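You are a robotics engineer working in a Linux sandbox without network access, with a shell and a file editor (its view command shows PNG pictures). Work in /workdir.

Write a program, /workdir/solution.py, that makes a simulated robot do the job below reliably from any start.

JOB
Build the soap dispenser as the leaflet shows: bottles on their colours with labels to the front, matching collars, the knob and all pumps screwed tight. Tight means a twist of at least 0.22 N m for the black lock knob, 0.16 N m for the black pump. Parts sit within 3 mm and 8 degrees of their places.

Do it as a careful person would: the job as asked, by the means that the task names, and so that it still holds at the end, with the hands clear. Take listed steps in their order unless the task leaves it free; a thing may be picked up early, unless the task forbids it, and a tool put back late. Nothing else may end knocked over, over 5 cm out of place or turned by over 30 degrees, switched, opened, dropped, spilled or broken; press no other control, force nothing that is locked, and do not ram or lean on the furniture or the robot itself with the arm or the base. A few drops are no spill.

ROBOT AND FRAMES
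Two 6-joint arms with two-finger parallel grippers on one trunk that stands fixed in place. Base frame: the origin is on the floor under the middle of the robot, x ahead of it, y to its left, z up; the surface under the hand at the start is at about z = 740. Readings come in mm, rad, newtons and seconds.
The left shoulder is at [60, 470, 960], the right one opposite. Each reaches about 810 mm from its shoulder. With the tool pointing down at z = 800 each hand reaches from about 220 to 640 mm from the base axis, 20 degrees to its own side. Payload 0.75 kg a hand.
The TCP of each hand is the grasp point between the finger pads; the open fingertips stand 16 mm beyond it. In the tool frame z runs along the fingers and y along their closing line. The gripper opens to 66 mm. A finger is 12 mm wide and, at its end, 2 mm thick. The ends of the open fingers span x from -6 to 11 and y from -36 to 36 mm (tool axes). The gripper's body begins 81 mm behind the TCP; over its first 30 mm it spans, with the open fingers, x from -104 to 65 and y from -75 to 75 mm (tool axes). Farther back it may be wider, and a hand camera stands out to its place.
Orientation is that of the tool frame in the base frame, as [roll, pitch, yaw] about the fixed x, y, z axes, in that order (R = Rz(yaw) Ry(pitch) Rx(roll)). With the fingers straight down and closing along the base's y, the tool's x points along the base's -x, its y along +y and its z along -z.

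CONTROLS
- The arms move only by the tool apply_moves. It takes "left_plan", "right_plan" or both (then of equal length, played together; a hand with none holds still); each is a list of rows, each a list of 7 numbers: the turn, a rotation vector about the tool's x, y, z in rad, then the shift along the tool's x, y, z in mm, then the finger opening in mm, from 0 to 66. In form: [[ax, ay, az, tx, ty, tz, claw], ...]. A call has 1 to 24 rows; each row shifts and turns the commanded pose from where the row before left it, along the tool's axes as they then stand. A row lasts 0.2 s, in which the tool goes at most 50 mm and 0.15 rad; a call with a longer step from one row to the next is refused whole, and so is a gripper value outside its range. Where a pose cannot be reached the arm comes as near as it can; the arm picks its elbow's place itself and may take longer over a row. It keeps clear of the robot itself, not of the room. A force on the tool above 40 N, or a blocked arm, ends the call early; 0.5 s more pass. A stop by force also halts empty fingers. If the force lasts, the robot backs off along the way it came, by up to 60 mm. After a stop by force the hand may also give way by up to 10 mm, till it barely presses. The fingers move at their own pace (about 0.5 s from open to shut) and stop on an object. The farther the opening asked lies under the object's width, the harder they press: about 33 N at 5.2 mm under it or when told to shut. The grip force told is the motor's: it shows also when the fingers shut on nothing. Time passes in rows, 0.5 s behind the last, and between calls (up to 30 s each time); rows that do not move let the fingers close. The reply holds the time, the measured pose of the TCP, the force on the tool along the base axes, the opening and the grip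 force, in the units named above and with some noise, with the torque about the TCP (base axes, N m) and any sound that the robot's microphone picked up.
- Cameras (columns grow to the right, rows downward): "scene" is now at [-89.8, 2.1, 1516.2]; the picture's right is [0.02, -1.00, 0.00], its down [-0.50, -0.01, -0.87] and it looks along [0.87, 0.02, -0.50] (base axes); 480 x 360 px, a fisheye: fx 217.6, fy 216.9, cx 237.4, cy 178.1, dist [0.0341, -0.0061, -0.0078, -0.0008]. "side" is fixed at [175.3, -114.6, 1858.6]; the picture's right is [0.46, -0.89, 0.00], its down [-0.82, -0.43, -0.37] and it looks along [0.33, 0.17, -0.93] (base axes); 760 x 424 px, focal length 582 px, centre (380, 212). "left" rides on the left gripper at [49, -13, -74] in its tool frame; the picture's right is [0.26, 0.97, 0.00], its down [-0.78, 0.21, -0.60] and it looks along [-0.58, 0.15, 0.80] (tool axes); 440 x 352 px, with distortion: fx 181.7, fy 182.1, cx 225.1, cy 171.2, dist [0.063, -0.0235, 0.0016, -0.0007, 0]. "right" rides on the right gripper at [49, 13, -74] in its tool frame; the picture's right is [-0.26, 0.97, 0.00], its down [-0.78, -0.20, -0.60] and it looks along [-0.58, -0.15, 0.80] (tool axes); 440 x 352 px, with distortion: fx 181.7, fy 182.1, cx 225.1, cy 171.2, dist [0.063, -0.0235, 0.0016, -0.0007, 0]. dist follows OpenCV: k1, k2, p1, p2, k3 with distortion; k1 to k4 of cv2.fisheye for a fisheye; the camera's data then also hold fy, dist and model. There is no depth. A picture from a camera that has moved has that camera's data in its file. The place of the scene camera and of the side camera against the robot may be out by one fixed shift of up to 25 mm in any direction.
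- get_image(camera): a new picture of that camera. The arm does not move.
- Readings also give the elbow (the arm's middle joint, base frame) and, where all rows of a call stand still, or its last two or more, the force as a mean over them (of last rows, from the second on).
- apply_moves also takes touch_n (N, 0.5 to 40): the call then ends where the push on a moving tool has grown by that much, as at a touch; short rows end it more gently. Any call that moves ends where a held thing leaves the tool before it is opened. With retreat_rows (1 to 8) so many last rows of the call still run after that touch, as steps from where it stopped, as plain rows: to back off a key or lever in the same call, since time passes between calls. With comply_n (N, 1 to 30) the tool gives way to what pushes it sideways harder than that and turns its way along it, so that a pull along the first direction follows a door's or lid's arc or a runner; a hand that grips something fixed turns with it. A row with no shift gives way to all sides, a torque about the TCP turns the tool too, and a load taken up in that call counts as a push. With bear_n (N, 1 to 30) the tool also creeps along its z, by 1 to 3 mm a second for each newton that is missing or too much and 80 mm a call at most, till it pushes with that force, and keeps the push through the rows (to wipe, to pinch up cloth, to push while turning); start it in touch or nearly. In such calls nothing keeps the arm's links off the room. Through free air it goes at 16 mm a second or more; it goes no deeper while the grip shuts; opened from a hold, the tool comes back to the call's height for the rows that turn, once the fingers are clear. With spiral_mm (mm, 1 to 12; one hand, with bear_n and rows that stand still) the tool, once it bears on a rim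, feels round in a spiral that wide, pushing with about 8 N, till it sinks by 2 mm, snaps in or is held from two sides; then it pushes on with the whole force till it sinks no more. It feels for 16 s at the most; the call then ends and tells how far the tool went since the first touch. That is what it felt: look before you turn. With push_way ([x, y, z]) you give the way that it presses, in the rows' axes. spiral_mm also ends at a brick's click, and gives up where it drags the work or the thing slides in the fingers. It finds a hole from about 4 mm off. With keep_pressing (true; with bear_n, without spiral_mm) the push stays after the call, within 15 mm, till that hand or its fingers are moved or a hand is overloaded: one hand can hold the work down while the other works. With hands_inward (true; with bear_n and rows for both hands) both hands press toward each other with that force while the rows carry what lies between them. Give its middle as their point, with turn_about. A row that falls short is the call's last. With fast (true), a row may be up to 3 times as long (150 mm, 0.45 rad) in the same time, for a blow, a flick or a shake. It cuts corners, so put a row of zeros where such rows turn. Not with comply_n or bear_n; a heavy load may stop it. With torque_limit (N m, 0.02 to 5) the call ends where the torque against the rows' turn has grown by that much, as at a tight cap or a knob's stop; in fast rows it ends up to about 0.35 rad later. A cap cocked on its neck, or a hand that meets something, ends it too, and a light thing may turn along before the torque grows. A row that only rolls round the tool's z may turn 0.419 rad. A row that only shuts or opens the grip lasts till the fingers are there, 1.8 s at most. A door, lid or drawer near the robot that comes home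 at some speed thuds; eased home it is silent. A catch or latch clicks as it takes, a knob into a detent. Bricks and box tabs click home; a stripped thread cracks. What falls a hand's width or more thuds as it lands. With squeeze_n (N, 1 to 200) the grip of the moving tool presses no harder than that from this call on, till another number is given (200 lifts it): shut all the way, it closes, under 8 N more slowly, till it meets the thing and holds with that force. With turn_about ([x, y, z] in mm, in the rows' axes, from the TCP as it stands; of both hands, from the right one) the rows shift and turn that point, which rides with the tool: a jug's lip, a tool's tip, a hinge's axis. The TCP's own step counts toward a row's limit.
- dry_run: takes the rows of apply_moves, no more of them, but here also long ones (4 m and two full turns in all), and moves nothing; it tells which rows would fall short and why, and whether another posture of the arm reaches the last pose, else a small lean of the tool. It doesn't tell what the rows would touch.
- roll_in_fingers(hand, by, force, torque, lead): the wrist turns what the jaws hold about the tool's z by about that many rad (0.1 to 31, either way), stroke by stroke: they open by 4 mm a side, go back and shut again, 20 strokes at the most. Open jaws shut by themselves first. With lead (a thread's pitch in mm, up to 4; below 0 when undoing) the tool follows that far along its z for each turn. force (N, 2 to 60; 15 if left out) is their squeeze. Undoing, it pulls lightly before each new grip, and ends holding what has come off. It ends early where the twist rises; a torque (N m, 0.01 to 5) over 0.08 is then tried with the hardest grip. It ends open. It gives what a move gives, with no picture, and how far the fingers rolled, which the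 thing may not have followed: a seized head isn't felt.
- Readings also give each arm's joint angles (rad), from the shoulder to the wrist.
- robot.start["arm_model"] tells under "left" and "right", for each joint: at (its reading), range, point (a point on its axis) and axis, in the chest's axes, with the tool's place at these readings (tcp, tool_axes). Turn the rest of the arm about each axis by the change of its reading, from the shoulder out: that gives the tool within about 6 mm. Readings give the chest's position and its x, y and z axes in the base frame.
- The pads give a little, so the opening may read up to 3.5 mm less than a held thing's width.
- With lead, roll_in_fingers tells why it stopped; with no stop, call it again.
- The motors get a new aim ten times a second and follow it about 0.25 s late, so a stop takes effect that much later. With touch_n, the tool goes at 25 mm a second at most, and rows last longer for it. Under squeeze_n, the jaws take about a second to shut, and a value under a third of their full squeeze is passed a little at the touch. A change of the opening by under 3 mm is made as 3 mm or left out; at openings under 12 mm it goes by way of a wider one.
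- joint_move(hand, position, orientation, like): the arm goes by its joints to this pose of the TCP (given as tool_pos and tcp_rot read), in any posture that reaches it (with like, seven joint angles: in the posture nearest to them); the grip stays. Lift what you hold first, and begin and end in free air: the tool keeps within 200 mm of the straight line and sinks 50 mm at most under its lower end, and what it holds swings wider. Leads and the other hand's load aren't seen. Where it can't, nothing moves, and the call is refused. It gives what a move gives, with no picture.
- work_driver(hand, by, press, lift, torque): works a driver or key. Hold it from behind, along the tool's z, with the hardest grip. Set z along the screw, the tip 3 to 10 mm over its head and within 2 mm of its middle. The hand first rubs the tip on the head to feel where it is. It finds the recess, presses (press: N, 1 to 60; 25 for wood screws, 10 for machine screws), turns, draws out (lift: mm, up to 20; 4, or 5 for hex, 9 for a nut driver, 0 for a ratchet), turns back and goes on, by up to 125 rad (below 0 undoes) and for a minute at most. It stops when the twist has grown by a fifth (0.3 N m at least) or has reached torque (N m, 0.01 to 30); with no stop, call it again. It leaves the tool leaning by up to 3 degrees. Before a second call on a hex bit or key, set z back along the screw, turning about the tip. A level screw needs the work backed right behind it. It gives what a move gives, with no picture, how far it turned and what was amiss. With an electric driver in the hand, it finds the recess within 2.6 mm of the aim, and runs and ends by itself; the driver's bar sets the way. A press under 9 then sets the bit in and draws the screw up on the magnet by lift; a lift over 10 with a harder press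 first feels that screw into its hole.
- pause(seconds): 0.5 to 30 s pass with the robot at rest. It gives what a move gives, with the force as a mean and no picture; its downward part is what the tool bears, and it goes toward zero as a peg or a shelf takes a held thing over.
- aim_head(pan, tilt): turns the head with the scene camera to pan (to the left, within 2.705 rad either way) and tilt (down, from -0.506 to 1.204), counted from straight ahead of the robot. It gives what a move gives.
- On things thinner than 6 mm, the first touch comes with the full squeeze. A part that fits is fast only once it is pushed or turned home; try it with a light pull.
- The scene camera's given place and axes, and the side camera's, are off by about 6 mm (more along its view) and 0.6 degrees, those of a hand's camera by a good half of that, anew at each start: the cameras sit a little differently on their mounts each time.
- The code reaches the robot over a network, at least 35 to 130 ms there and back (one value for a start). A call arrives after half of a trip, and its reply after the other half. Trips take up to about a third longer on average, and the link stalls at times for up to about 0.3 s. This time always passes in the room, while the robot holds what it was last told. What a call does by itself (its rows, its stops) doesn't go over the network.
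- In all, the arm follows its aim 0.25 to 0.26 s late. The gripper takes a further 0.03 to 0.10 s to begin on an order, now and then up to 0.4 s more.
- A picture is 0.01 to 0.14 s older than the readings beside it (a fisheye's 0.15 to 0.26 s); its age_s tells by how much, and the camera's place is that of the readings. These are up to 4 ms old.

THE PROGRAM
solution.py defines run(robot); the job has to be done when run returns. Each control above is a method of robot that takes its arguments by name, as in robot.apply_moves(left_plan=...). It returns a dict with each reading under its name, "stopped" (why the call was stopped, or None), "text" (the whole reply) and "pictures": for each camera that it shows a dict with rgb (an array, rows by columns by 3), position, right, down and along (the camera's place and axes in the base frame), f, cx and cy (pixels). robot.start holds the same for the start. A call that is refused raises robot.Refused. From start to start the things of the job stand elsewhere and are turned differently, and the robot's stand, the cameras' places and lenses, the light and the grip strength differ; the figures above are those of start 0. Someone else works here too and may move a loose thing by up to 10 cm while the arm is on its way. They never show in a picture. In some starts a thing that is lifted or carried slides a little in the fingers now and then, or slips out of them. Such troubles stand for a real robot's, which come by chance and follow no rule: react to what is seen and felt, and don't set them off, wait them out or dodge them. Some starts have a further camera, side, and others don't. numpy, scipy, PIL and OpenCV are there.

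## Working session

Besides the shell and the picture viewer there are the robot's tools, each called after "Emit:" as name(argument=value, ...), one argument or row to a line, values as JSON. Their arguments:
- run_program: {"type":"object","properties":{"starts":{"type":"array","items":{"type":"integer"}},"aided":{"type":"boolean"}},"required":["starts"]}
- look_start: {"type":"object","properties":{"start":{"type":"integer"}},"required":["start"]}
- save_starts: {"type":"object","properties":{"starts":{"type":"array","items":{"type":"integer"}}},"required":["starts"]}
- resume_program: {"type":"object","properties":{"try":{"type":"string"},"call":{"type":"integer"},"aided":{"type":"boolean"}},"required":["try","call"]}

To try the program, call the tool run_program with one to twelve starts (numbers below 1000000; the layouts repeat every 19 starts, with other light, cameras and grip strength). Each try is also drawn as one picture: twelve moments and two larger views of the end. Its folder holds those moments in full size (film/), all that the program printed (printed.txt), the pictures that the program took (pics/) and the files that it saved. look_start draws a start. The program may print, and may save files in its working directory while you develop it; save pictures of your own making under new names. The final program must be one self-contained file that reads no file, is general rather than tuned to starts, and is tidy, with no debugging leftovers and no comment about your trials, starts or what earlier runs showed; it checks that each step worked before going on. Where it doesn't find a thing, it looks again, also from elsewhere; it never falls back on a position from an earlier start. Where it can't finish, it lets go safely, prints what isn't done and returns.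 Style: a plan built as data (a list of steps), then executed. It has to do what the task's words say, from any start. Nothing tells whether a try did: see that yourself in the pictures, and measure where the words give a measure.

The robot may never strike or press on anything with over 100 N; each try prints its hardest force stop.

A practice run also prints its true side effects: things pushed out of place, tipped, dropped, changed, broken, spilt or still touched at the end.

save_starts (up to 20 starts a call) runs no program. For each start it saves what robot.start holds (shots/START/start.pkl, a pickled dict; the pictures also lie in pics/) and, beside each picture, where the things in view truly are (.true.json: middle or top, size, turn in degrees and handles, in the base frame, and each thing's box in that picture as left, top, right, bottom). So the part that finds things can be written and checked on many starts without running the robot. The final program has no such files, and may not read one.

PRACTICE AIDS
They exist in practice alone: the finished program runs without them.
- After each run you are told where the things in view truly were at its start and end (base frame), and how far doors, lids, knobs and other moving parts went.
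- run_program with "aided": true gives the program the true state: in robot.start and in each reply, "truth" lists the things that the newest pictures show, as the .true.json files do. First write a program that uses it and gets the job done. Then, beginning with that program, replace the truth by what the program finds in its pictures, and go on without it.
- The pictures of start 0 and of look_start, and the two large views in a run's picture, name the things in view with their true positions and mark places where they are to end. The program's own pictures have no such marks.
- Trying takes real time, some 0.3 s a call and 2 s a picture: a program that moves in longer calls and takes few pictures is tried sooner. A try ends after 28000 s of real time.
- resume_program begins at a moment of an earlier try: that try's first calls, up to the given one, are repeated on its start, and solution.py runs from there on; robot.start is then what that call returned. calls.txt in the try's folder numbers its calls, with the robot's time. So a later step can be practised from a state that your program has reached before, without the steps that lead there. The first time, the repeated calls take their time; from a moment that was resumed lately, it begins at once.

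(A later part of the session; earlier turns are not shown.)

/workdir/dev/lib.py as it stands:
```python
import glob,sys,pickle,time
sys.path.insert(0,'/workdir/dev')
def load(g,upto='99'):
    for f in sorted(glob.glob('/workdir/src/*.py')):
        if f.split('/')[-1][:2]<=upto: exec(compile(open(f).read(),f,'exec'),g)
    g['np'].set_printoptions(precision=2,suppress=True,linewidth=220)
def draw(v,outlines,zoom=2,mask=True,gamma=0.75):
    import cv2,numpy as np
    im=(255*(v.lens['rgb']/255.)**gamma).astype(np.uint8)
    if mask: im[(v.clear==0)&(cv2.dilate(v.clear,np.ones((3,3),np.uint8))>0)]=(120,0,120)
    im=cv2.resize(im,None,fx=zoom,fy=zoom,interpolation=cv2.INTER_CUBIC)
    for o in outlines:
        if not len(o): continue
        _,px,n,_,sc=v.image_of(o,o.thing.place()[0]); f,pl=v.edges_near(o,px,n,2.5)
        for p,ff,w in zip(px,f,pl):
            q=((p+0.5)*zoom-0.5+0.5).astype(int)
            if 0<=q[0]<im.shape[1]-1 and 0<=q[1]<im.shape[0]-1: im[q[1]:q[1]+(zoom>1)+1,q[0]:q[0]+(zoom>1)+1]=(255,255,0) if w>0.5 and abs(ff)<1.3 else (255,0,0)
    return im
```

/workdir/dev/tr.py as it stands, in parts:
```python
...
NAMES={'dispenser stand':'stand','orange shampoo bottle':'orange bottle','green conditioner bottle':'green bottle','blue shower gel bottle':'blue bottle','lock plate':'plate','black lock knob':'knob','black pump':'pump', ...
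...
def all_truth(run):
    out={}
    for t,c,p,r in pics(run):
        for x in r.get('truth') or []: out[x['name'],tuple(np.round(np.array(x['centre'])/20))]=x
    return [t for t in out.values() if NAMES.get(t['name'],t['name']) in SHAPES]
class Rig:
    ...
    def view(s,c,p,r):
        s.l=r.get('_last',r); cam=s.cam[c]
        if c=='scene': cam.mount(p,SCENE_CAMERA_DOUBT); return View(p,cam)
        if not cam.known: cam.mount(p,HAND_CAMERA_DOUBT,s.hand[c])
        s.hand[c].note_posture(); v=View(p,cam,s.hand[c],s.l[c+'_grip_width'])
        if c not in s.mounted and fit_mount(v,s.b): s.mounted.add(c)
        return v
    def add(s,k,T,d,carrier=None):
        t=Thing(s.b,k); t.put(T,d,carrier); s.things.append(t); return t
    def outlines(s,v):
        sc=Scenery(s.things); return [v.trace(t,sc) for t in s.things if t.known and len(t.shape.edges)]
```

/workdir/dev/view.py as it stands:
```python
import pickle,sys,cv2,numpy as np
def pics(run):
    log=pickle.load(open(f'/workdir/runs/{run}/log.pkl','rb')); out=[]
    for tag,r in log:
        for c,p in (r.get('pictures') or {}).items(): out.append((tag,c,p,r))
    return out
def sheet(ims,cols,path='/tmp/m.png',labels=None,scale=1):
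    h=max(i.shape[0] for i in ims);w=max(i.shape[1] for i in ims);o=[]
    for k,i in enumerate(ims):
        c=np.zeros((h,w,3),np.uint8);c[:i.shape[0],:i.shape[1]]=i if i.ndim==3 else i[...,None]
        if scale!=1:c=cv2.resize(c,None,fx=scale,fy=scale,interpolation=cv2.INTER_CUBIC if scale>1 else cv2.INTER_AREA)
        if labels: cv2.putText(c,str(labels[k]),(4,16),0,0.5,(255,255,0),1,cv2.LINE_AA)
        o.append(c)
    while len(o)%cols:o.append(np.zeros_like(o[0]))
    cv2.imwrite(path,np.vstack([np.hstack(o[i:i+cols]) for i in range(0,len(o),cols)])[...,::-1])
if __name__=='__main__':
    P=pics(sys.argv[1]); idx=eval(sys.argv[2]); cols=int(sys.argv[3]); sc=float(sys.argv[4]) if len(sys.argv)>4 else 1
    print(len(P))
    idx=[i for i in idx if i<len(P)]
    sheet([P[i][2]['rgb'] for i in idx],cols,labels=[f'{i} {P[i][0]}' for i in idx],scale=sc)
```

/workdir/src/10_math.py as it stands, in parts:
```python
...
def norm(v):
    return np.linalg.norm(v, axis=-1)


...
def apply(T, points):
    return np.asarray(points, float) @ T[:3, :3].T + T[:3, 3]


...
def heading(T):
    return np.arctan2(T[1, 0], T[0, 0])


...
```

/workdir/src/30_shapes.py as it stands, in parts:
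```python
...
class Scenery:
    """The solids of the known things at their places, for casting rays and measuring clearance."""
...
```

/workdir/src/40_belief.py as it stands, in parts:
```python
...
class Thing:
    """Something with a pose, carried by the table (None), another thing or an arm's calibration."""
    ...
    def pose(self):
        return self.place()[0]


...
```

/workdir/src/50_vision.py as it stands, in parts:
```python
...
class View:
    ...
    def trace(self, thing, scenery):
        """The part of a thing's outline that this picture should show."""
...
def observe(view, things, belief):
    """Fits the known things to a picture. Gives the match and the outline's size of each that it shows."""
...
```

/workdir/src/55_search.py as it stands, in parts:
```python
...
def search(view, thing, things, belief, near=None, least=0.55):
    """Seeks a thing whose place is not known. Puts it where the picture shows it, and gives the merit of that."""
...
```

```bash
cd /workdir/dev && export OMP_NUM_THREADS=1 OPENBLAS_NUM_THREADS=1 && cat >> tr.py <<'EOF'
def centre(t):
    off={'plate':[0,21.5,2],'pump':[0,-9,-25],'stand':[0,0,64],'rack':[0,0,54],'leaflet':[0,0,132],'knob':[0,0,9],'rest':[0,0,7]}.get(t.kind,[0,0,63.5 if 'bottle' in t.kind else 4.5])
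    return apply(t.pose(),off)
def error(t,truth):
    c=centre(t); ts=[x for x in truth if NAMES.get(x['name'],x['name'])==t.kind]
    if not ts: return None
    x=min(ts,key=lambda x:norm(x['centre']-c)); per={'rack':180,'knob':1e-9}.get(t.kind,1e-9 if 'collar' in t.kind else 90 if 'bottle' in t.kind and len(t.shape.solids)==3 else 360)
    return c-x['centre'],((np.degrees(heading(t.pose()))-x['yaw']+per/2)%per-per/2)*(x['tilt']<20),x
def short(k): return k[:2]+k.split()[-1][:2] if ' ' in k else k[:4]
EOF
cat > t3.py <<'EOF'
from tr import *
from multiprocessing import Pool
RUNS=[r.split('/')[-1] for r in sorted(glob.glob('/workdir/runs/024_*'))]
KINDS=['leaflet','rack',*[c+' bottle' for c in COLOURS],'stand','plate',*[c+' collar' for c in COLOURS],'pump','pump','pump','knob']
def one(run):
    g=Rig(); truth=all_truth(run); th=[Thing(g.b,k) for k in KINDS]; g.things+=th; out=[run]; ims=[]
    for t,c,p,r in pics(run):
        if t!='wide': continue
        v=g.view(c,p,r)
        for x in th:
            t0=time.time(); m=search(v,x,g.things,g.b,least=0.2); e=error(x,truth) if m else None
            out.append(f"{short(x.kind)} {m:.2f}"+(f" {norm(e[0][:2]):.0f}/{e[1]:.0f}" if e else '')+(f" {time.time()-t0:.0f}s" if time.time()-t0>1 else ''))
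        ims.append(draw(v,g.outlines(v),3)[200:750,250:1250])
    print(' | '.join(out),flush=True); return ims[0]
if __name__=='__main__':
    pickle.dump(Pool(2).map(one,RUNS,1),open('/tmp/ims.pkl','wb'))
EOF
time python t3.py
```

```text
024_start1 | leaf 0.94 20/-1 | rack 0.96 37/-0 2s | orbo 0.80 29/-5 | grbo 0.87 25/7 | blbo 0.84 26/-1 | stan 0.74 23/1 2s | plat 0.77 14/0 3s | orco 0.69 18/0 | grco 0.65 18/-0 | blco 0.81 18/-0 | pump 0.59 29/-0 2s | pump 0.52 43/13 2s | pump 0.58 42/0 2s | knob 1.00 20/0
024_start0 | leaf 0.90 30/1 | rack 0.96 28/1 1s | orbo 0.86 19/-2 | grbo 0.90 26/-2 | blbo 1.00 31/-3 | stan 0.71 23/0 1s | plat 0.59 25/-0 3s | orco 0.60 362/-0 | grco 0.80 21/-0 | blco 0.71 20/-0 | pump 0.64 30/-8 3s | pump 0.55 29/-7 3s | pump 0.24 87/-0 3s | knob 0.50 452/0
024_start11 | leaf 0.89 21/0 | rack 0.89 26/-1 1s | orbo 0.92 36/-4 | grbo 0.92 29/5 | blbo 0.89 32/-2 | stan 0.65 27/-1 2s | plat 0.87 25/-1 3s | orco 0.73 27/-0 | grco 0.79 29/-0 | blco 0.64 28/-0 | pump 0.74 39/-0 2s | pump 0.65 26/-1 2s | pump 0.53 28/106 2s | knob 0.63 281/0
024_start12 | leaf 0.96 24/-1 | rack 0.95 20/0 2s | orbo 0.89 15/0 | grbo 0.87 18/-7 | blbo 0.87 17/4 | stan 0.72 19/-1 1s | plat 0.55 631/-33 3s | orco 0.77 13/0 | grco 0.71 14/0 | blco 0.63 14/0 | pump 0.76 14/0 3s | pump 0.63 41/-159 2s | pump 0.56 42/-169 2s | knob 1.00 16/0
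024_start15 | leaf 0.85 9/-1 | rack 0.91 17/-1 1s | orbo 0.84 0/6 | grbo 0.97 4/-7 | blbo 0.89 4/-1 | stan 0.78 7/-0 2s | plat 0.74 55/180 3s | orco 0.88 12/-0 | grco 0.73 9/-0 | blco 0.76 11/0 | pump 0.78 12/-0 | pump 0.58 342/-113 | pump 0.63 318/-125 | knob 1.00 12/0
024_start17 | leaf 0.96 | rack 0.95 28/-1 1s | orbo 1.00 20/3 | grbo 0.64 23/5 | blbo 0.84 18/-3 | stan 0.73 19/1 1s | plat 0.62 20/1 3s | orco 0.64 20/-0 | grco 0.79 20/-0 | blco 0.70 20/-0 | pump 0.72 32/-0 2s | pump 0.59 28/14 2s | pump 0.57 23/-60 2s | knob 1.00 26/0
024_start18 | leaf 1.00 35/-1 | rack 0.95 28/-1 1s | orbo 0.81 37/-1 | grbo 0.89 45/-3 | blbo 0.74 37/11 | stan 0.71 34/-1 1s | plat 0.82 32/0 3s | orco 0.75 29/-0 | grco 0.56 28/-0 | blco 0.62 29/0 | pump 0.54 30/14 3s | pump 0.53 34/-11 3s | pump 0.35 36/-27 3s | knob 0.47 410/0
024_start2 | leaf 0.90 11/1 | rack 0.90 25/-0 1s | orbo 0.90 15/-6 | grbo 0.93 7/-0 | blbo 0.91 13/-2 | stan 0.69 8/-0 2s | plat 0.46 478/158 3s | orco 0.00 | grco 0.69 9/-0 | blco 0.69 10/0 | pump 0.46 402/-91 2s | pump 0.49 405/61 1s | pump 0.48 317/168 1s | knob 0.00
024_start4 | leaf 0.83 14/1 | rack 0.88 16/0 1s | orbo 0.98 34/-3 | grbo 0.85 22/-4 | blbo 1.00 27/-2 | stan 0.72 14/0 2s | plat 0.40 498/171 3s | orco 0.59 22/-0 | grco 0.75 24/-0 | blco 0.68 21/0 | pump 0.67 12/-3 | pump 0.58 12/-2 | pump 0.58 12/-2 | knob 1.00 17/0
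024_start5 | leaf 0.91 15/-2 | rack 0.97 18/-1 1s | orbo 0.89 14/0 | grbo 0.90 16/2 | blbo 1.00 12/-2 | stan 0.74 25/-0 1s | plat 0.78 19/-1 3s | orco 0.72 16/0 | grco 0.70 15/-0 | blco 0.71 17/0 | pump 0.69 15/-0 | pump 0.62 15/16 | pump 0.57 21/-26 | knob 1.00 21/-0
024_start8 | leaf 0.64 19/1 | rack 0.91 22/-1 1s | orbo 0.84 15/3 | grbo 0.82 15/-2 | blbo 0.84 17/5 | stan 0.72 20/1 2s | plat 0.68 58/179 3s | orco 0.58 21/0 | grco 0.75 22/0 | blco 0.79 24/0 | pump 0.79 16/-0 | pump 0.61 324/-108 | pump 0.65 22/-0 | knob 1.00 21/-0
024_start9 | leaf 0.94 13/-2 | rack 0.79 11/-0 1s | orbo 0.80 20/10 | grbo 0.89 15/-3 | blbo 1.00 16/2 | stan 0.69 13/-0 1s | plat 0.38 396/-4 3s | orco 0.00 | grco 0.62 19/-0 | blco 0.69 21/0 | pump 0.60 10/-81 | pump 0.59 241/-0 | pump 0.59 12/-4 | knob 1.00 12/0
real	1m19.189s
user	2m34.685s
sys	0m0.177s
```

```bash
cd /workdir/dev && export OMP_NUM_THREADS=1 OPENBLAS_NUM_THREADS=1 && cat > t4.py <<'EOF'
from tr import *
from multiprocessing import Pool
RUNS=[r.split('/')[-1] for r in sorted(glob.glob('/workdir/runs/024_*'))]
BIG=['leaflet','rack',*[c+' bottle' for c in COLOURS],'stand']; SMALL=['plate',*[c+' collar' for c in COLOURS],'pump','pump','pump','knob']
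def one(run):
    g=Rig(); truth=all_truth(run); big=[Thing(g.b,k) for k in BIG]; small=[Thing(g.b,k) for k in SMALL]; g.things+=big+small; out=[run]; ims=[]; n=0; bad=[]
    for t,c,p,r in pics(run):
        if t=='start': continue
        v=g.view(c,p,r)
        if t=='wide':
            for x in big: search(v,x,g.things,g.b)
            observe(v,g.things,g.b); continue
        res=observe(v,g.things,g.b); n+=1
        low=[f"{short(k.kind)}:{a:.2f}/{m}" for k,(a,m) in res.items() if a<0.45 and m>25]
        if low: out.append(f'[{n} low '+' '.join(low)+']')
        failed=set()
        for x in small:
            if x.known or x.kind in failed or (c=='left' and x.kind in('pump','knob')): continue
            m=search(v,x,g.things,g.b,least=0.4)
            if not m: failed.add(x.kind); continue
            e=error(x,truth); ok=norm(e[0])<22 and (abs(e[1])<25)
            out.append(f"{n}{short(x.kind)} {m:.2f}"+('' if ok else f" FALSE {norm(e[0][:2]):.0f}/{e[1]:.0f}"))
            if not ok:
                bad.append(draw(v,[v.trace(x,Scenery(g.things))],2)); x.known=False; failed.add(x.kind)
            else: observe(v,g.things,g.b)
        ims.append(draw(v,g.outlines(v),2))
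    out.append('MISSING '+' '.join(x.kind for x in small if not x.known))
    out.append('ERR '+' '.join('%.0f'%norm(error(x,truth)[0]) for x in big+small if x.known and error(x,truth)))
    print(' | '.join(out),flush=True); return ims,bad
if __name__=='__main__':
    pickle.dump(Pool(2).map(one,RUNS,1),open('/tmp/ims.pkl','wb'))
EOF
time python t4.py
```

```text
024_start0 | 1orco 0.71 | 1grco 1.00 | 1blco 0.68 | 3plat 0.53 FALSE 280/-168 | 4plat 0.95 | 6pump 0.82 FALSE 33/-0 | 6knob 1.00 | 7pump 0.81 | 7pump 0.74 | 7pump 0.44 FALSE 32/0 | [8 low pump:0.19/26] | 8pump 0.91 | MISSING  | ERR 13 10 8 8 9 8 6 8 6 6 12 10 9 8
024_start1 | 1grco 0.75 | 2plat 0.45 FALSE 483/166 | 3plat 0.61 FALSE 487/-13 | 3orco 0.95 | 3blco 0.93 | 4plat 0.53 FALSE 471/-13 | 5plat 0.96 | [6 low plat:0.35/59] | 6pump 0.58 | 6pump 0.96 | 6pump 0.81 FALSE 36/0 | 6knob 1.00 | 7pump 0.60 FALSE 6/37 | [8 low pump:0.37/75] | 8pump 0.67 | MISSING  | ERR 7 7 3 3 3 5 4 3 1 3 6 8 10 5
024_start12 | 1orco 0.72 | 1grco 0.94 | 1blco 0.57 | 3plat 1.00 | 6pump 0.93 | 6pump 0.68 | 6knob 0.79 FALSE 628/-0 | 7pump 0.88 | 7knob 0.50 FALSE 475/0 | [8 low pump:0.42/38] | 8knob 1.00 | [9 low pump:0.40/57] | MISSING  | ERR 13 7 11 8 9 6 6 7 8 7 6 6 6 4
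024_start11 | [1 low orbo:0.42/31] | 1orco 0.63 FALSE 27/-0 | 1grco 0.70 FALSE 26/0 | 2grco 0.69 FALSE 22/-0 | 3plat 0.42 FALSE 1084/26 | 3orco 1.00 | 3grco 1.00 | 3blco 0.95 | 5plat 0.95 | [6 low plat:0.43/171] | 6pump 0.61 FALSE 37/146 | 6knob 1.00 | 7pump 0.77 | 8pump 0.93 | 8pump 0.44 FALSE 349/0 | [10 low grco:0.38/26] | MISSING pump | ERR 10 8 4 5 4 6 5 4 3 4 7 9 6
024_start15 | [1 low blbo:0.00/42] | 1plat 0.43 FALSE 831/-25 | [2 low stan:0.37/48] | 2orco 0.47 FALSE 483/-0 | 3plat 0.40 FALSE 968/-10 | 3grco 0.97 | 3blco 0.97 | 4plat 0.41 FALSE 328/-5 | 4orco 0.97 | 5plat 0.97 | 6pump 0.61 FALSE 9/-42 | 6knob 1.00 | 7pump 0.62 FALSE 20/-148 | 8pump 0.89 | 8pump 0.74 | 8pump 0.84 | MISSING  | ERR 5 4 3 2 2 3 1 1 3 1 2 3 3 2
024_start17 | 1orco 0.76 | 1grco 0.82 | 1blco 0.53 | 3plat 0.82 | 6pump 0.97 | 6pump 0.45 FALSE 352/-0 | 6knob 1.00 | 7pump 0.82 | 7pump 0.82 | MISSING  | ERR 3 3 3 2 3 2 3 3 3 5 4 4 3
024_start18 | 1orco 0.66 FALSE 26/-0 | 1blco 0.75 FALSE 25/0 | 2plat 0.51 FALSE 209/160 | 2grco 1.00 | 3plat 0.62 FALSE 432/-6 | 3orco 1.00 | 3blco 0.98 | 4plat 1.00 | 6pump 0.57 FALSE 27/1 | 6knob 1.00 | 7pump 0.70 | 7pump 0.61 | 7pump 0.44 FALSE 322/79 | 8pump 0.57 | [9 low pump:0.45/59] | MISSING  | ERR 9 9 2 3 4 5 4 2 2 1 10 7 7 5
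024_start2 | 1grco 0.64 | 3blco 0.87 | 4orco 0.96 | 5plat 0.94 | 6pump 0.56 FALSE 19/129 | 6knob 1.00 | 7pump 0.58 FALSE 14/172 | 8pump 0.74 | 8pump 0.72 | 8pump 0.75 | MISSING  | ERR 2 5 3 4 4 6 4 3 3 4 6 6 6 5
024_start5 | 1orco 0.70 | 1grco 0.98 | 1blco 0.59 | 3plat 0.48 FALSE 361/-16 | 4plat 1.00 | 6pump 0.93 | 6pump 0.62 | 6pump 0.44 FALSE 21/-125 | 6knob 1.00 | 7pump 0.77 | MISSING  | ERR 10 7 5 6 6 5 6 7 6 6 9 16 6 7
024_start4 | 1orco 0.60 FALSE 22/0 | 1grco 0.79 | 1blco 0.59 | 2orco 0.68 | 5plat 0.69 | 6pump 0.62 | 6pump 0.51 FALSE 395/-108 | 6knob 1.00 | [7 low pump:0.27/39] | 7pump 0.57 FALSE 356/-89 | 8pump 0.73 | 8pump 0.63 FALSE 6/-38 | 9pump 0.48 FALSE 378/76 | 10pump 0.47 FALSE 339/-173 | MISSING pump | ERR 6 1 4 3 3 2 5 5 4 4 3 1 1
024_start8 | 1grco 0.87 | 1blco 0.66 | 2orco 0.71 | 3plat 0.42 FALSE 1020/51 | 5plat 0.96 | 6pump 0.60 | 6pump 0.45 | 6pump 0.41 FALSE 343/-114 | 6knob 1.00 | 7pump 0.52 FALSE 16/163 | [8 low leaf:0.30/93 stan:0.33/207 plat:0.21/64 pump:0.07/53] | 8pump 0.71 | [9 low plat:0.35/274 pump:0.08/41] | MISSING  | ERR 5 3 5 5 5 7 3 3 3 5 3 14 3 4
024_start9 | 1grco 0.93 | 1blco 0.59 | 2plat 0.47 FALSE 438/179 | [3 low orbo:0.07/86 grbo:0.44/78 blbo:0.13/97 stan:0.00/45 grco:0.06/32 blco:0.04/28] | [4 low rack:0.01/133 grbo:0.34/77 stan:0.00/165 grco:0.07/62 blco:0.02/66] | 4plat 0.53 FALSE 445/-148 | 4orco 1.00 FALSE 25/-0 | 5plat 0.84 | 5orco 0.98 | 6pump 0.87 | 6pump 0.53 FALSE 261/-0 | 6knob 1.00 | 7pump 0.73 | 8pump 0.52 FALSE 287/0 | 9pump 0.48 FALSE 273/-0 | 10pump 0.41 FALSE 354/177 | MISSING pump | ERR 12 12 6 8 7 11 8 7 7 7 13 11 9
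real	4m11.235s
user	7m56.156s
sys	0m2.418s
```

```bash
cd /workdir/dev && python -c "
from tr import *
R=pickle.load(open('/tmp/ims.pkl','rb')); names=[r.split('/')[-1] for r in sorted(glob.glob('/workdir/runs/024_*'))]
a=R[names.index('024_start9')][0]; b=R[names.index('024_start8')][0]
sheet(a[:3]+b[5:8],3,scale=0.5)
"
```

```text
(no output)
```

View /tmp/m.png

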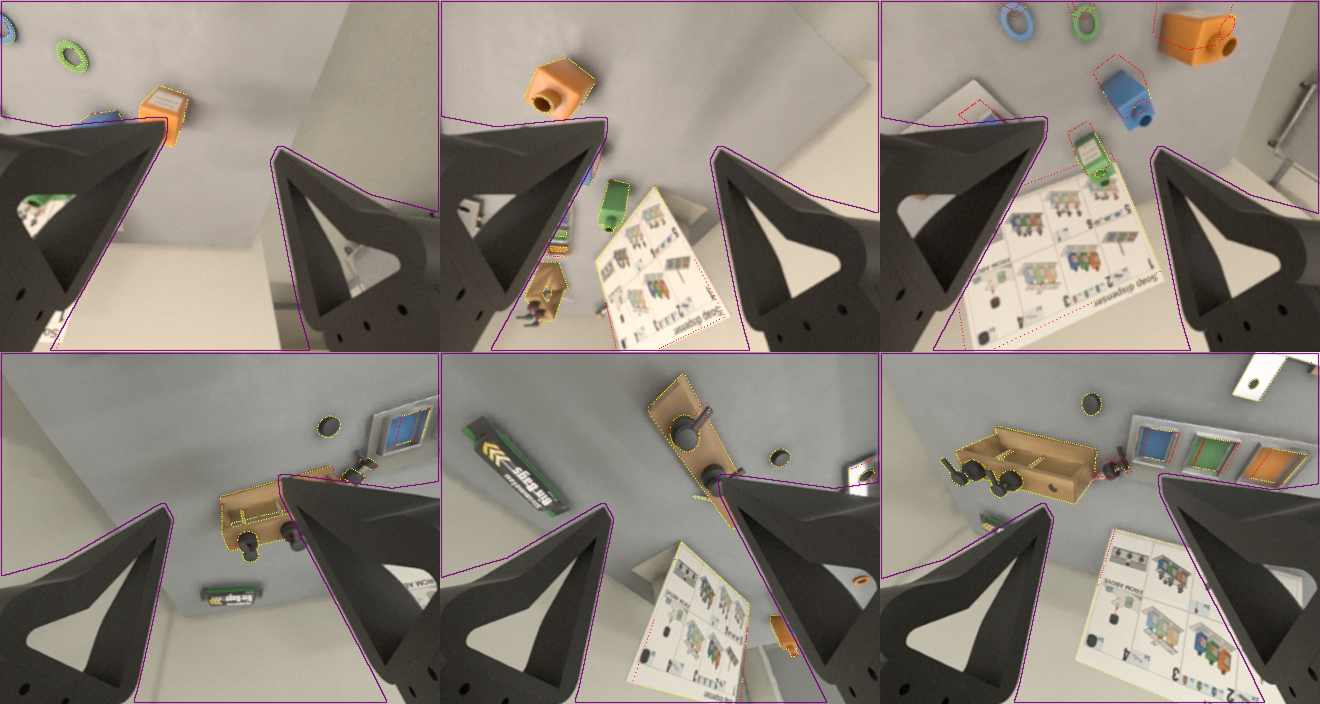

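```bash
cd /workdir && python -c "
import pickle
s=pickle.load(open('shots/0/start.pkl','rb'))
print([k for k in s]); print([j.get('range') for j in s['arm_model']['left']['joints']] if 'joints' in s['arm_model']['left'] else s['arm_model']['left'])
"; grep -il "dry" runs/*/calls.txt | head; grep -h -i -m6 "fall\|short" runs/00[5-9]*/printed.txt | cut -c1-400 | head -20; cat dev/e4.py dev/e5.py; grep -h ">>" runs/0{1,2}*/printed.txt | cut -c1-260 | sed 's/[0-9.]\+/N/g' | sort | uniq -c | sort -rn | head -20
```

```text
['stopped', 'text', 't', 'left_tool_pos', 'left_tcp_rot', 'left_wrist_force', 'left_moment', 'left_grip_width', 'left_finger_force', 'left_joint angles', 'left_elbow', 'right_tool_pos', 'right_tcp_rot', 'right_wrist_force', 'right_moment', 'right_grip_width', 'right_finger_force', 'right_joint angles', 'right_elbow', 'chest position', 'chest axes', 'head pan, tilt', 'pictures', 'arm_model']
{'at': [0.68836, 0.04887, 0.0, 1.43553, -0.00017, 1.6736, 0.68591], 'range': [[-3.05433, 3.05433], [-1.81514, 1.22173], [0.0, 0.0], [0.03491, 3.10669], [-3.05433, 3.05433], [-1.8326, 2.19911], [-3.05433, 3.05433]], 'point': [[60.0, 470.0, -48.0], [60.0, 470.0, 0.0], [60.0, 470.0, 0.0], [117.2, 422.9, 296.7], [271.1, 296.4, 314.0], [348.1, 233.1, 322.6], [346.8, 234.2, 217.9]], 'axis': [[0.0, 0.0, -1.0], [0.6352, 0.7723, 0.0], [0.0, 0.0, 0.0], [0.6352, 0.7723, 0.0], [-0.7695, 0.6328, -0.0863], [0.6352, 0.7723, 0.0002], [0.0126, -0.0106, 0.9999]], 'slides': [False, False, False, False, False, False, False], 'tcp': [345.6, 235.2, 122.9], 'tool_axes': [[-0.9999, 0.0015, 0.0118], [0.0016, 0.9999, 0.0105], [-0.0118, 0.0106, -0.9999]]}
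runs/013_start4/calls.txt
def run(robot):
    x=Y(robot)
    try:
        x.go('left',DOWN,[280,400,1060],verbose=False); x.note('head',robot.aim_head(pan=0,tilt=0.9))
        h='right'; post=np.array([407,-18,0])+rz(np.radians(-85))@[0,40,0]
        R=rz(0.8)@ry(-0.15)@DOWN
        x.to(h,R,post+[0,0,920],n=3); x.to(h,R,post+[0,0,825],n=4); x.st(h,'at post'); x.claw(h,0); x.st(h,'shut'); x.tell('right','stand')
        for i in range(4): x.by(h,[0,0,6],still=3); x.st(h,'lift')
        x.tell('scene','stand')
        x.by(h,[0,0,-20],still=3); x.st(h,'down')
        for i in range(4): x.by(h,[-15,-20,0],step=5); x.st(h,'drag')
        x.tell('scene','stand')
        Rc,pc=x.cmd[h]; x.go(h,rz(0.7)@Rc,pc,verbose=False); x.st(h,'turn'); x.tell('scene','stand')
        x.claw(h,66); x.by(h,[0,0,100]); x.tell('right','stand')
        h='left'; B=np.array([448,218,0]); R=rz(np.radians(17))@DOWN
        x.to(h,R,B+[0,0,920],n=3); x.to(h,R,B+[0,0,860],n=4,still=3); x.st(h,'at neck'); x.claw(h,0); x.st(h,'shut');  x.tell('left','green cond')
        x.by(h,[0,0,40],still=3); x.st(h,'lift'); x.tell('left','green cond')
        x.by(h,[0,0,-30],still=3); x.st(h,'lower')
        x.raw(h,[[0,0,0,0,0,10,0]]*3,touch_n=4); x.st(h,'touch'); x.claw(h,66); x.by(h,[0,0,60]); x.tell('left','green cond')
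    finally: x.save()
def run(robot):
    x=Y(robot)
    try:
        x.go('left',DOWN,[280,400,1060],verbose=False); x.note('head',robot.aim_head(pan=0,tilt=0.9))
        h='right'; post=np.array([407,-18,0])+rz(np.radians(-85))@[0,40,0]
        R=rz(0.8)@ry(-0.15)@rz(np.pi/2)@DOWN; d=np.array([-.7,-.7,0])
        x.to(h,R,post+[0,0,910],n=3); x.to(h,R,post+[0,0,812],n=4); x.claw(h,0); x.st(h,'shut'); x.tell('right','stand')
        for i in range(4): x.by(h,d*30,step=5); x.st(h,'drag'); x.tell('scene','stand')
        x.by(h,-d*15,step=5); x.st(h,'relax')
        x.claw(h,66); x.by(h,[0,0,100]); x.tell('right','stand')
    finally: x.save()
    792    >> stopped in row N (right hand): the force on the tool changed by as much as was asked; the commanded pose now lies on the row's line, as far along as the tool got
     22    >> stops so far: N, the hardest at N N
      4    >> stopped in row N (right hand): the torque grew by the amount asked; the commanded pose is now the measured one
      3    >> stopped in row N (right hand): the held thing left the tool; the commanded pose is now the measured one
      2    >> stops so far: N, the hardest at N N | stopped in row N (right hand): the force on the tool passed its limit at N N (the readings are from after the stop); the commanded pose is now the measured one
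      2    >> stopped in row N (right hand): the force on the tool passed its limit at N N (the readings are from after the stop); the commanded pose is now the measured one
      1    >> the left tool went since the first touch: [N, -N, N]
      1    >> the left tool went since the first touch: [-N, N, -N] | stopped in row N (left hand): it sank and bears again, or is held from two sides; the commanded pose is now the measured one
      1    >> stopped in row N (left hand): the force on the tool passed its limit at N N (the readings are from after the stop); the commanded pose is now the measured one
      1    >> right hand out of reach, approached as far as the arm can: row N (row N: the arm would meet the robot's body; short by N mm and N rad)
```

```bash
cd /workdir && grep -i -m3 dry runs/013_start4/calls.txt | cut -c1-300; cat runs/013_start4/printed.txt | cut -c1-420 | head -40; grep -l "held thing left" runs/*/printed.txt; grep -B3 -A3 "held thing left" runs/*/printed.txt | cut -c1-260 | head -40; cat dev/m4.py dev/m5.py
```

```text
173 196.8 s dry_run
174 196.8 s dry_run
175 196.8 s dry_run
[120. -50. 900.] [0, 0, -5.0] -> [120. -50. 845.] right hand would fall short: row 12, 13, 14, 15, 16, 17, 18, 19, 20, 21, 22, 23, 24 (row 12: the arm would meet the robot's body; short by 3.0 mm and 0.0 rad; no clear po
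[160. -50. 900.] [0, 0, -5.0] -> [160. -50. 840.] right hand would fall short: row 13, 14, 15, 16, 17, 18, 19, 20, 21, 22, 23, 24 (row 13: the arm would meet the robot's body; short by 8.0 mm and 0.0 rad; no clear postur
[290. -50. 765.] [-5.0, 0, 0] -> [230. -50. 765.] right hand would fall short: row 13, 14, 15, 16, 17, 18, 19, 20, 21, 22, 23, 24 (row 13: the arm would meet the robot's body; short by 5.0 mm and 0.0 rad; no clear postur
[290. -50. 765.] [-5.0, 0, 0] -> [195. -50. 765.] right hand would fall short: row 20, 21, 22, 23, 24 (row 20: the arm would meet the robot's body; short by 7.0 mm and 0.0 rad; no clear posture reaches the last pose from
[290. -50. 780.] [-5.0, 0, 0] -> [195. -50. 780.] right hand would fall short: row 20, 21, 22, 23, 24 (row 20: the arm would meet the robot's body; short by 7.0 mm and 0.0 rad; no clear posture reaches the last pose from
[290. -50. 765.] [-5.0, 0, 0] -> [185. -50. 765.] right hand would fall short: row 22, 23, 24 (row 22: the arm would meet the robot's body; short by 7.0 mm and 0.0 rad; no clear posture reaches the last pose from here)
[350. -50. 765.] [-5.0, 0, 0] -> [255. -50. 765.] right hand would fall short: row 20, 21, 22, 23, 24 (row 20: the arm would meet the robot's body; short by 7.0 mm and 0.0 rad; no clear posture reaches the last pose from
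[390. -50. 765.] [-5.0, 0, 0] -> None 
[290. -50. 765.] [-5.0, 0, 0] -> [220. -50. 765.] right hand would fall short: row 15, 16, 17, 18, 19, 20, 21, 22, 23, 24 (row 15: the arm would meet the robot's body; short by 6.0 mm and 0.0 rad; no clear posture reache
[ 290. -300.  765.] [-5.0, 0, 0] -> [ 195. -300.  765.] right hand would fall short: row 20, 21, 22, 23, 24 (row 20: the arm would meet the robot's body; short by 7.0 mm and 0.0 rad; no clear posture reaches the last pose from
[ 340. -470.  765.] [-5.0, 0, 0] -> [ 225. -470.  765.] right hand would fall short: row 24 (row 24: the arm would meet the robot's body; short by 5.0 mm and 0.0 rad; no clear posture reaches the last pose from here; it does w
(False, 8) (True, 6)
grip #24 [234.9  -5.9 765.5] F [-1.3, -5.2, 2.3] Mz -0.04 w 31.6
lift #25 [234.   -7.5 792.9] F [0.9, 4.2, -7.1] Mz 0.01 w 31.6
lock plate [211.0, -9.0, 779.0] yaw -87.0 tilt 12 z [766.0, 792.0]
lock plate [218.0, -9.0, 888.0] yaw -88.0 tilt 39 z [854.0, 922.0]
lock plate [384.0, -22.0, 889.0] yaw -86.0 tilt 39 z [857.0, 922.0]
  align lock plate [384.0, -22.0, 889.0] yaw -86.0 tilt 39 z [857.0, 922.0] err [-0.5 -5.8 -3. ] 0.9999999999999887
  align lock plate [381.0, -29.0, 899.0] yaw -84.0 tilt 13 z [884.0, 914.0] err [  2.4   1.9 -13. ] -0.9999999999999887
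  align lock plate [384.0, -28.0, 886.0] yaw -85.0 tilt 11 z [875.0, 898.0] err [-0.5  0.6  0. ] 0.0
down #43 [406.5 -22.5 884.6] F [2.7, 2.0, 4.2] Mz 0.02 w 31.6
lock plate [384.0, -26.0, 877.0] yaw -85.0 tilt 5 z [869.0, 884.0]
down #45 [408.3 -22.4 876.9] F [-1.3, -3.4, 16.5] Mz -0.02 w 31.6
lock plate [384.0, -26.0, 874.0] yaw -85.0 tilt 8 z [865.0, 883.0]
lock plate [384.0, -27.0, 874.0] yaw -85.0 tilt 8 z [865.0, 883.0] 49
green cond [361.0, -29.0, 813.0] yaw -86.0 tilt 0 z [750.0, 877.0]
blue shower [366.0, -114.0, 814.0] yaw -85.0 tilt 0 z [750.0, 877.0]
orange sham [352.0, 55.0, 814.0] yaw -85.0 tilt 0 z [750.0, 877.0]
   >> stops so far: 1, the hardest at 43 N | stopped in row 4 (right hand): the force on the tool passed its limit at 43 N (the readings are from after the stop); the commanded pose is now the measured one
(False, 1)
   >> stops so far: 1, the hardest at 43 N
grip #56 [ 309.6 -186.   781.5] F [-2.8, -2.5, 2.7] Mz -0.03 w 0.0
   >> stops so far: 1, the hardest at 43 N
knob [300.0, -201.0, 749.0] yaw -97.0 tilt 0 z [740.0, 758.0]
   >> stops so far: 1, the hardest at 43 N
  align knob [300.0, -201.0, 749.0] yaw -97.0 tilt 0 z [740.0, 758.0] err [116.8 176.5 133. ] 0.0
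Traceback (most recent call last):
runs/005_start4/printed.txt
runs/017_start4/printed.txt
runs/019_start4/printed.txt
runs/023_start4/printed.txt
runs/005_start4/printed.txt-lift [438.11 -16.37 826.62] F [-6.4, -6.6, -12.5] M [0.0, -0.32, 0.03] w 14.0 24.4
runs/005_start4/printed.txt-  TRUTH dispenser stand [403.0, -20.0, 807.0] -85.0 3 [740.0, 874.0] 
runs/005_start4/printed.txt-down [442.55 -16.08 821.79] F [-0.6, 0.0, 3.1] M [-0.18, 0.17, 0.05] w 13.7 24.2
runs/005_start4/printed.txt:STOP stopped in row 5 (right hand): the held thing left the tool; the commanded pose is now the measured one ["right joints allow a turn about the tool's z of: [2.967, -3.142]", 'stopped in row 5 (right hand): the held thing left th
runs/005_start4/printed.txt-drag [427.67 -35.4  814.92] F [-1.0, -0.5, -0.4] M [0.04, 0.02, 0.0] w 0.0 16.8
runs/005_start4/printed.txt-drag [411.35 -55.03 805.89] F [8.0, 9.0, -2.3] M [-0.1, 0.09, -0.01] w 0.0 16.9
runs/005_start4/printed.txt-drag [395.58 -73.95 806.84] F [7.0, 7.9, -3.6] M [-0.14, 0.07, 0.01] w 0.0 17.1
--
runs/017_start4/printed.txt-4 miss [  9.8 -12.9   1.4] w 21.8 F [2.0, -1.6, -0.2] M [38.  0.  2.] knob [412.0, -40.0, 869.0] yaw 158.0 tilt 0 z [860.0, 879.0] stand [373.0, -41.0, 804.0] yaw -88.0 tilt 0 z [74 24 325.6
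runs/017_start4/printed.txt-5 miss [ 7.7 -2.4  1.5] w 20.7 F [-3.4, -4.7, 2.6] M [33. -4. -1.] knob [412.0, -42.0, 869.0] yaw 67.0 tilt 0 z [860.0, 878.0] stand [373.0, -42.0, 804.0] yaw -89.0 tilt 0 z [74 28 334.7
runs/017_start4/printed.txt-6 miss [ 6.6 -3.1  5.4] w 20.3 F [-8.1, -10.2, 1.2] M [46. -1. 14.] knob [412.0, -47.0, 869.0] yaw -25.0 tilt 0 z [859.0, 878.0] stand [373.0, -46.0, 804.0] yaw -90.0 tilt 0 z [74 32 344.1
runs/017_start4/printed.txt:   >> stopped in row 1 (right hand): the held thing left the tool; the commanded pose is now the measured one
runs/017_start4/printed.txt-7 miss [0.6 1.9 2.9] w 0.0 F [0.8, -1.3, 8.4] M [15. 13. -1.] knob [411.0, -49.0, 868.0] yaw -139.0 tilt 0 z [859.0, 878.0] stand [372.0, -48.0, 804.0] yaw -91.0 tilt 0 z [74 36 353.8
runs/017_start4/printed.txt-   >> stopped in row 6 (right hand): the torque grew by the amount asked; the commanded pose is now the measured one
runs/017_start4/printed.txt-8 miss [ 6.7 -3.2 16.7] w 16.8 F [-2.3, -2.7, -2.2] M [ 12. -23.   6.] knob [415.0, -62.0, 868.0] yaw -162.0 tilt 0 z [859.0, 877.0] stand [376.0, -59.0, 804.0] yaw -95.0 tilt 0 z [74 40 361.3
--
runs/019_start4/printed.txt-  M [19. -8. 29.] lead [ 24.  -10.1   6.6  16.    5.1  55.8] yaw -37.6 knob [417.0, -26.0, 863.0] yaw -113.0 tilt 0 z  804.0] yaw -86.0 tilt
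runs/019_start4/printed.txt-  M [11. -9. 10.] lead [29.9 -6.  -1.7 17.5 -0.1 37.6] yaw -56.1 knob [417.0, -26.0, 863.0] yaw -113.0 tilt 0 z  804.0] yaw -86.0 tilt
runs/019_start4/printed.txt-  M [  1. -12.  20.] lead [ 33.1  -4.5  -4.3  21.6 -19.5  46.9] yaw -72.9 knob [417.0, -26.0, 863.0] yaw -113.0 tilt 0 z  804.0] yaw -85.0 tilt
runs/019_start4/printed.txt:   >> stopped in row 3 (right hand): the held thing left the tool; the commanded pose is now the measured one
runs/019_start4/printed.txt-  M [ 3.  4. -1.] lead [0. 0. 0. 0. 0. 0.] yaw -85.0 knob [419.0, -23.0, 863.0] yaw -112.0 tilt 0 z  804.0] yaw -84.0 tilt
runs/019_start4/printed.txt-  M [ 14. -17.   9.] lead [-0.2 -0.1 -1.7 -1.  -4.6 19.6] yaw -101.1 knob [419.0, -23.0, 863.0] yaw -112.0 tilt 0 z  804.0] yaw -84.0 tilt
--
runs/023_start4/printed.txt-   >> stopped in row 7 (right hand): the force on the tool changed by as much as was asked; the commanded pose now lies on the row's line, as far along as the tool got
runs/023_start4/printed.txt-  finger 47 lag 120 r 46.8 z 39.7 F [-3.3, -2.8, -1.2] [330.0, -109.0, 887.0] yaw -9.0 tilt 8 z [814.0, 959.0] stand [354.0, -13.0, 804.0] ya 1905
runs/023_start4/printed.txt-  finger 45 lag 119 r 46.9 z 36.5 F [5.2, 13.1, -2.3] [331.0, -109.0, 884.0] yaw -9.0 tilt 8 z [812.0, 956.0] stand [354.0, -13.0, 804.0] ya 1909
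runs/023_start4/printed.txt:   >> stopped in row 4 (right hand): the held thing left the tool; the commanded pose is now the measured one
runs/023_start4/printed.txt-  finger -271 lag -78 r 24.4 z 38.2 F [1.4, 0.8, 1.7] [326.0, -108.0, 852.0] yaw -8.0 tilt 14 z [778.0, 926.0] stand [354.0, -13.0, 804.0] ya 1911
runs/023_start4/printed.txt-   >> stopped in row 2 (right hand): the force on the tool changed by as much as was asked; the commanded pose now lies on the row's line, as far along as the tool got
runs/023_start4/printed.txt-  finger -285 lag 107 r 41.9 z 36.2 F [1.5, 0.8, -0.4] [325.0, -106.0, 852.0] yaw -8.0 tilt 16 z [778.0, 927.0] stand [354.0, -13.0, 804.0] ya 1914
def run(robot):
    k,L,R=setup(robot)
    try:
        k.call('aim_head',pan=0,tilt=0.9)
        home(L); home(R); k.pic('scene'); k.pic('side'); a=R; off=[0,-21.5,0]
        PF=lambda: k.F('lock plate')@frame(p=off)
        a.grip(50); jgo(a,frame(pointing(0),[260,-200,960]))
        g=PF()@frame(pointing(np.pi/2),[0,46,12]); jgo(a,lifted(g,60)); to(a,lifted(g,20)); to(a,g); a.grip(0)
        a.go(shifted(g,[75,0,-4]),5,free=False); st(a); print(k.tell('lock plate'),k.tell('rest')); release(a,50); back(a,30); print(k.tell('lock plate'),k.tell('rest'))
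        for yaw,lean,p,w in((np.pi/2,0,[0,42,4],50),(np.pi/2,0,[0,41,8],50),(np.pi/2,0.3,[0,40,6],50),(np.pi/2,0.55,[0,40,6],50),(np.pi,0,[27,0,12],66),(np.pi,0,[27,0,5],66),(np.pi,0.4,[32,0,7],66)):
            g=PF()@frame(pointing(yaw,lean),p); a.grip(w); jgo(a,lifted(g,40)); to(a,lifted(g,20)); to(a,g); k.pic('right','pre'); a.grip(0); st(a,'grip'); a.go(lifted(g,70),15); st(a,'up'); print(yaw,lean,p,k.tell('lock plate')); k.pic('right','held')
            a.go(shifted(g,[0,-40,70]),40); a.go(lifted(g,70),40); print('    shaken',k.tell('lock plate'))
            a.go(lifted(g,15),15); to(a,lifted(g,3)); a.go(lifted(g,-2),free=False); release(a,w); a.go(lifted(a.pose(),40)); print('    down',k.tell('lock plate'),k.tell('rest'))
    finally: k.save()
def run(robot):
    k,L,R=setup(robot)
    try:
        k.pic('scene'); k.pic('side')
        S=k.F('stand'); a=R; a.grip(50)
        K=k.F('knob'); g=frame(pointing(0.9,0.25),apply(K,[0,0,18])); jgo(a,lifted(g,170)); a.go(lifted(g,30)); print(to(a,g)); k.pic('right','pre'); a.grip(0); st(a,'grip'); a.go(lifted(g,160)); print(k.tell('knob'))
        D=S@frame(p=[0,39,128]); jgo(a,frame(pointing(0.9,0.25),apply(D,[0,0,18+20]))); k.pic('right','over')
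        align(k,a,'knob',D,5); k.pic('right','near'); print('calls',k.n)
        g=a.pose(); a.go(lifted(g,-12),2,free=False); st(a,'down'); print(k.tell('knob')); k.pic('right','down');print('calls',k.n)
        for i in range(4):
            p=a.command; c=apply(inverse(a.pose()),k.F('knob')[:3,3])
            ax=a.pose()[:3,:3].T@-UP
            a.send([[*(ax*0.1),0,0,0,0]]*3,turn_about=c.tolist()); a.command=p@frame(p=c)@frame(turned(ax*0.3))@frame(p=-c); st(a,'turn'); print(k.tell('knob'))
        release(a,40); print(k.tell('knob')); back(a,30); print(k.tell('knob'));k.pic('right','on'); print('calls',k.n)
    finally: k.save()
```

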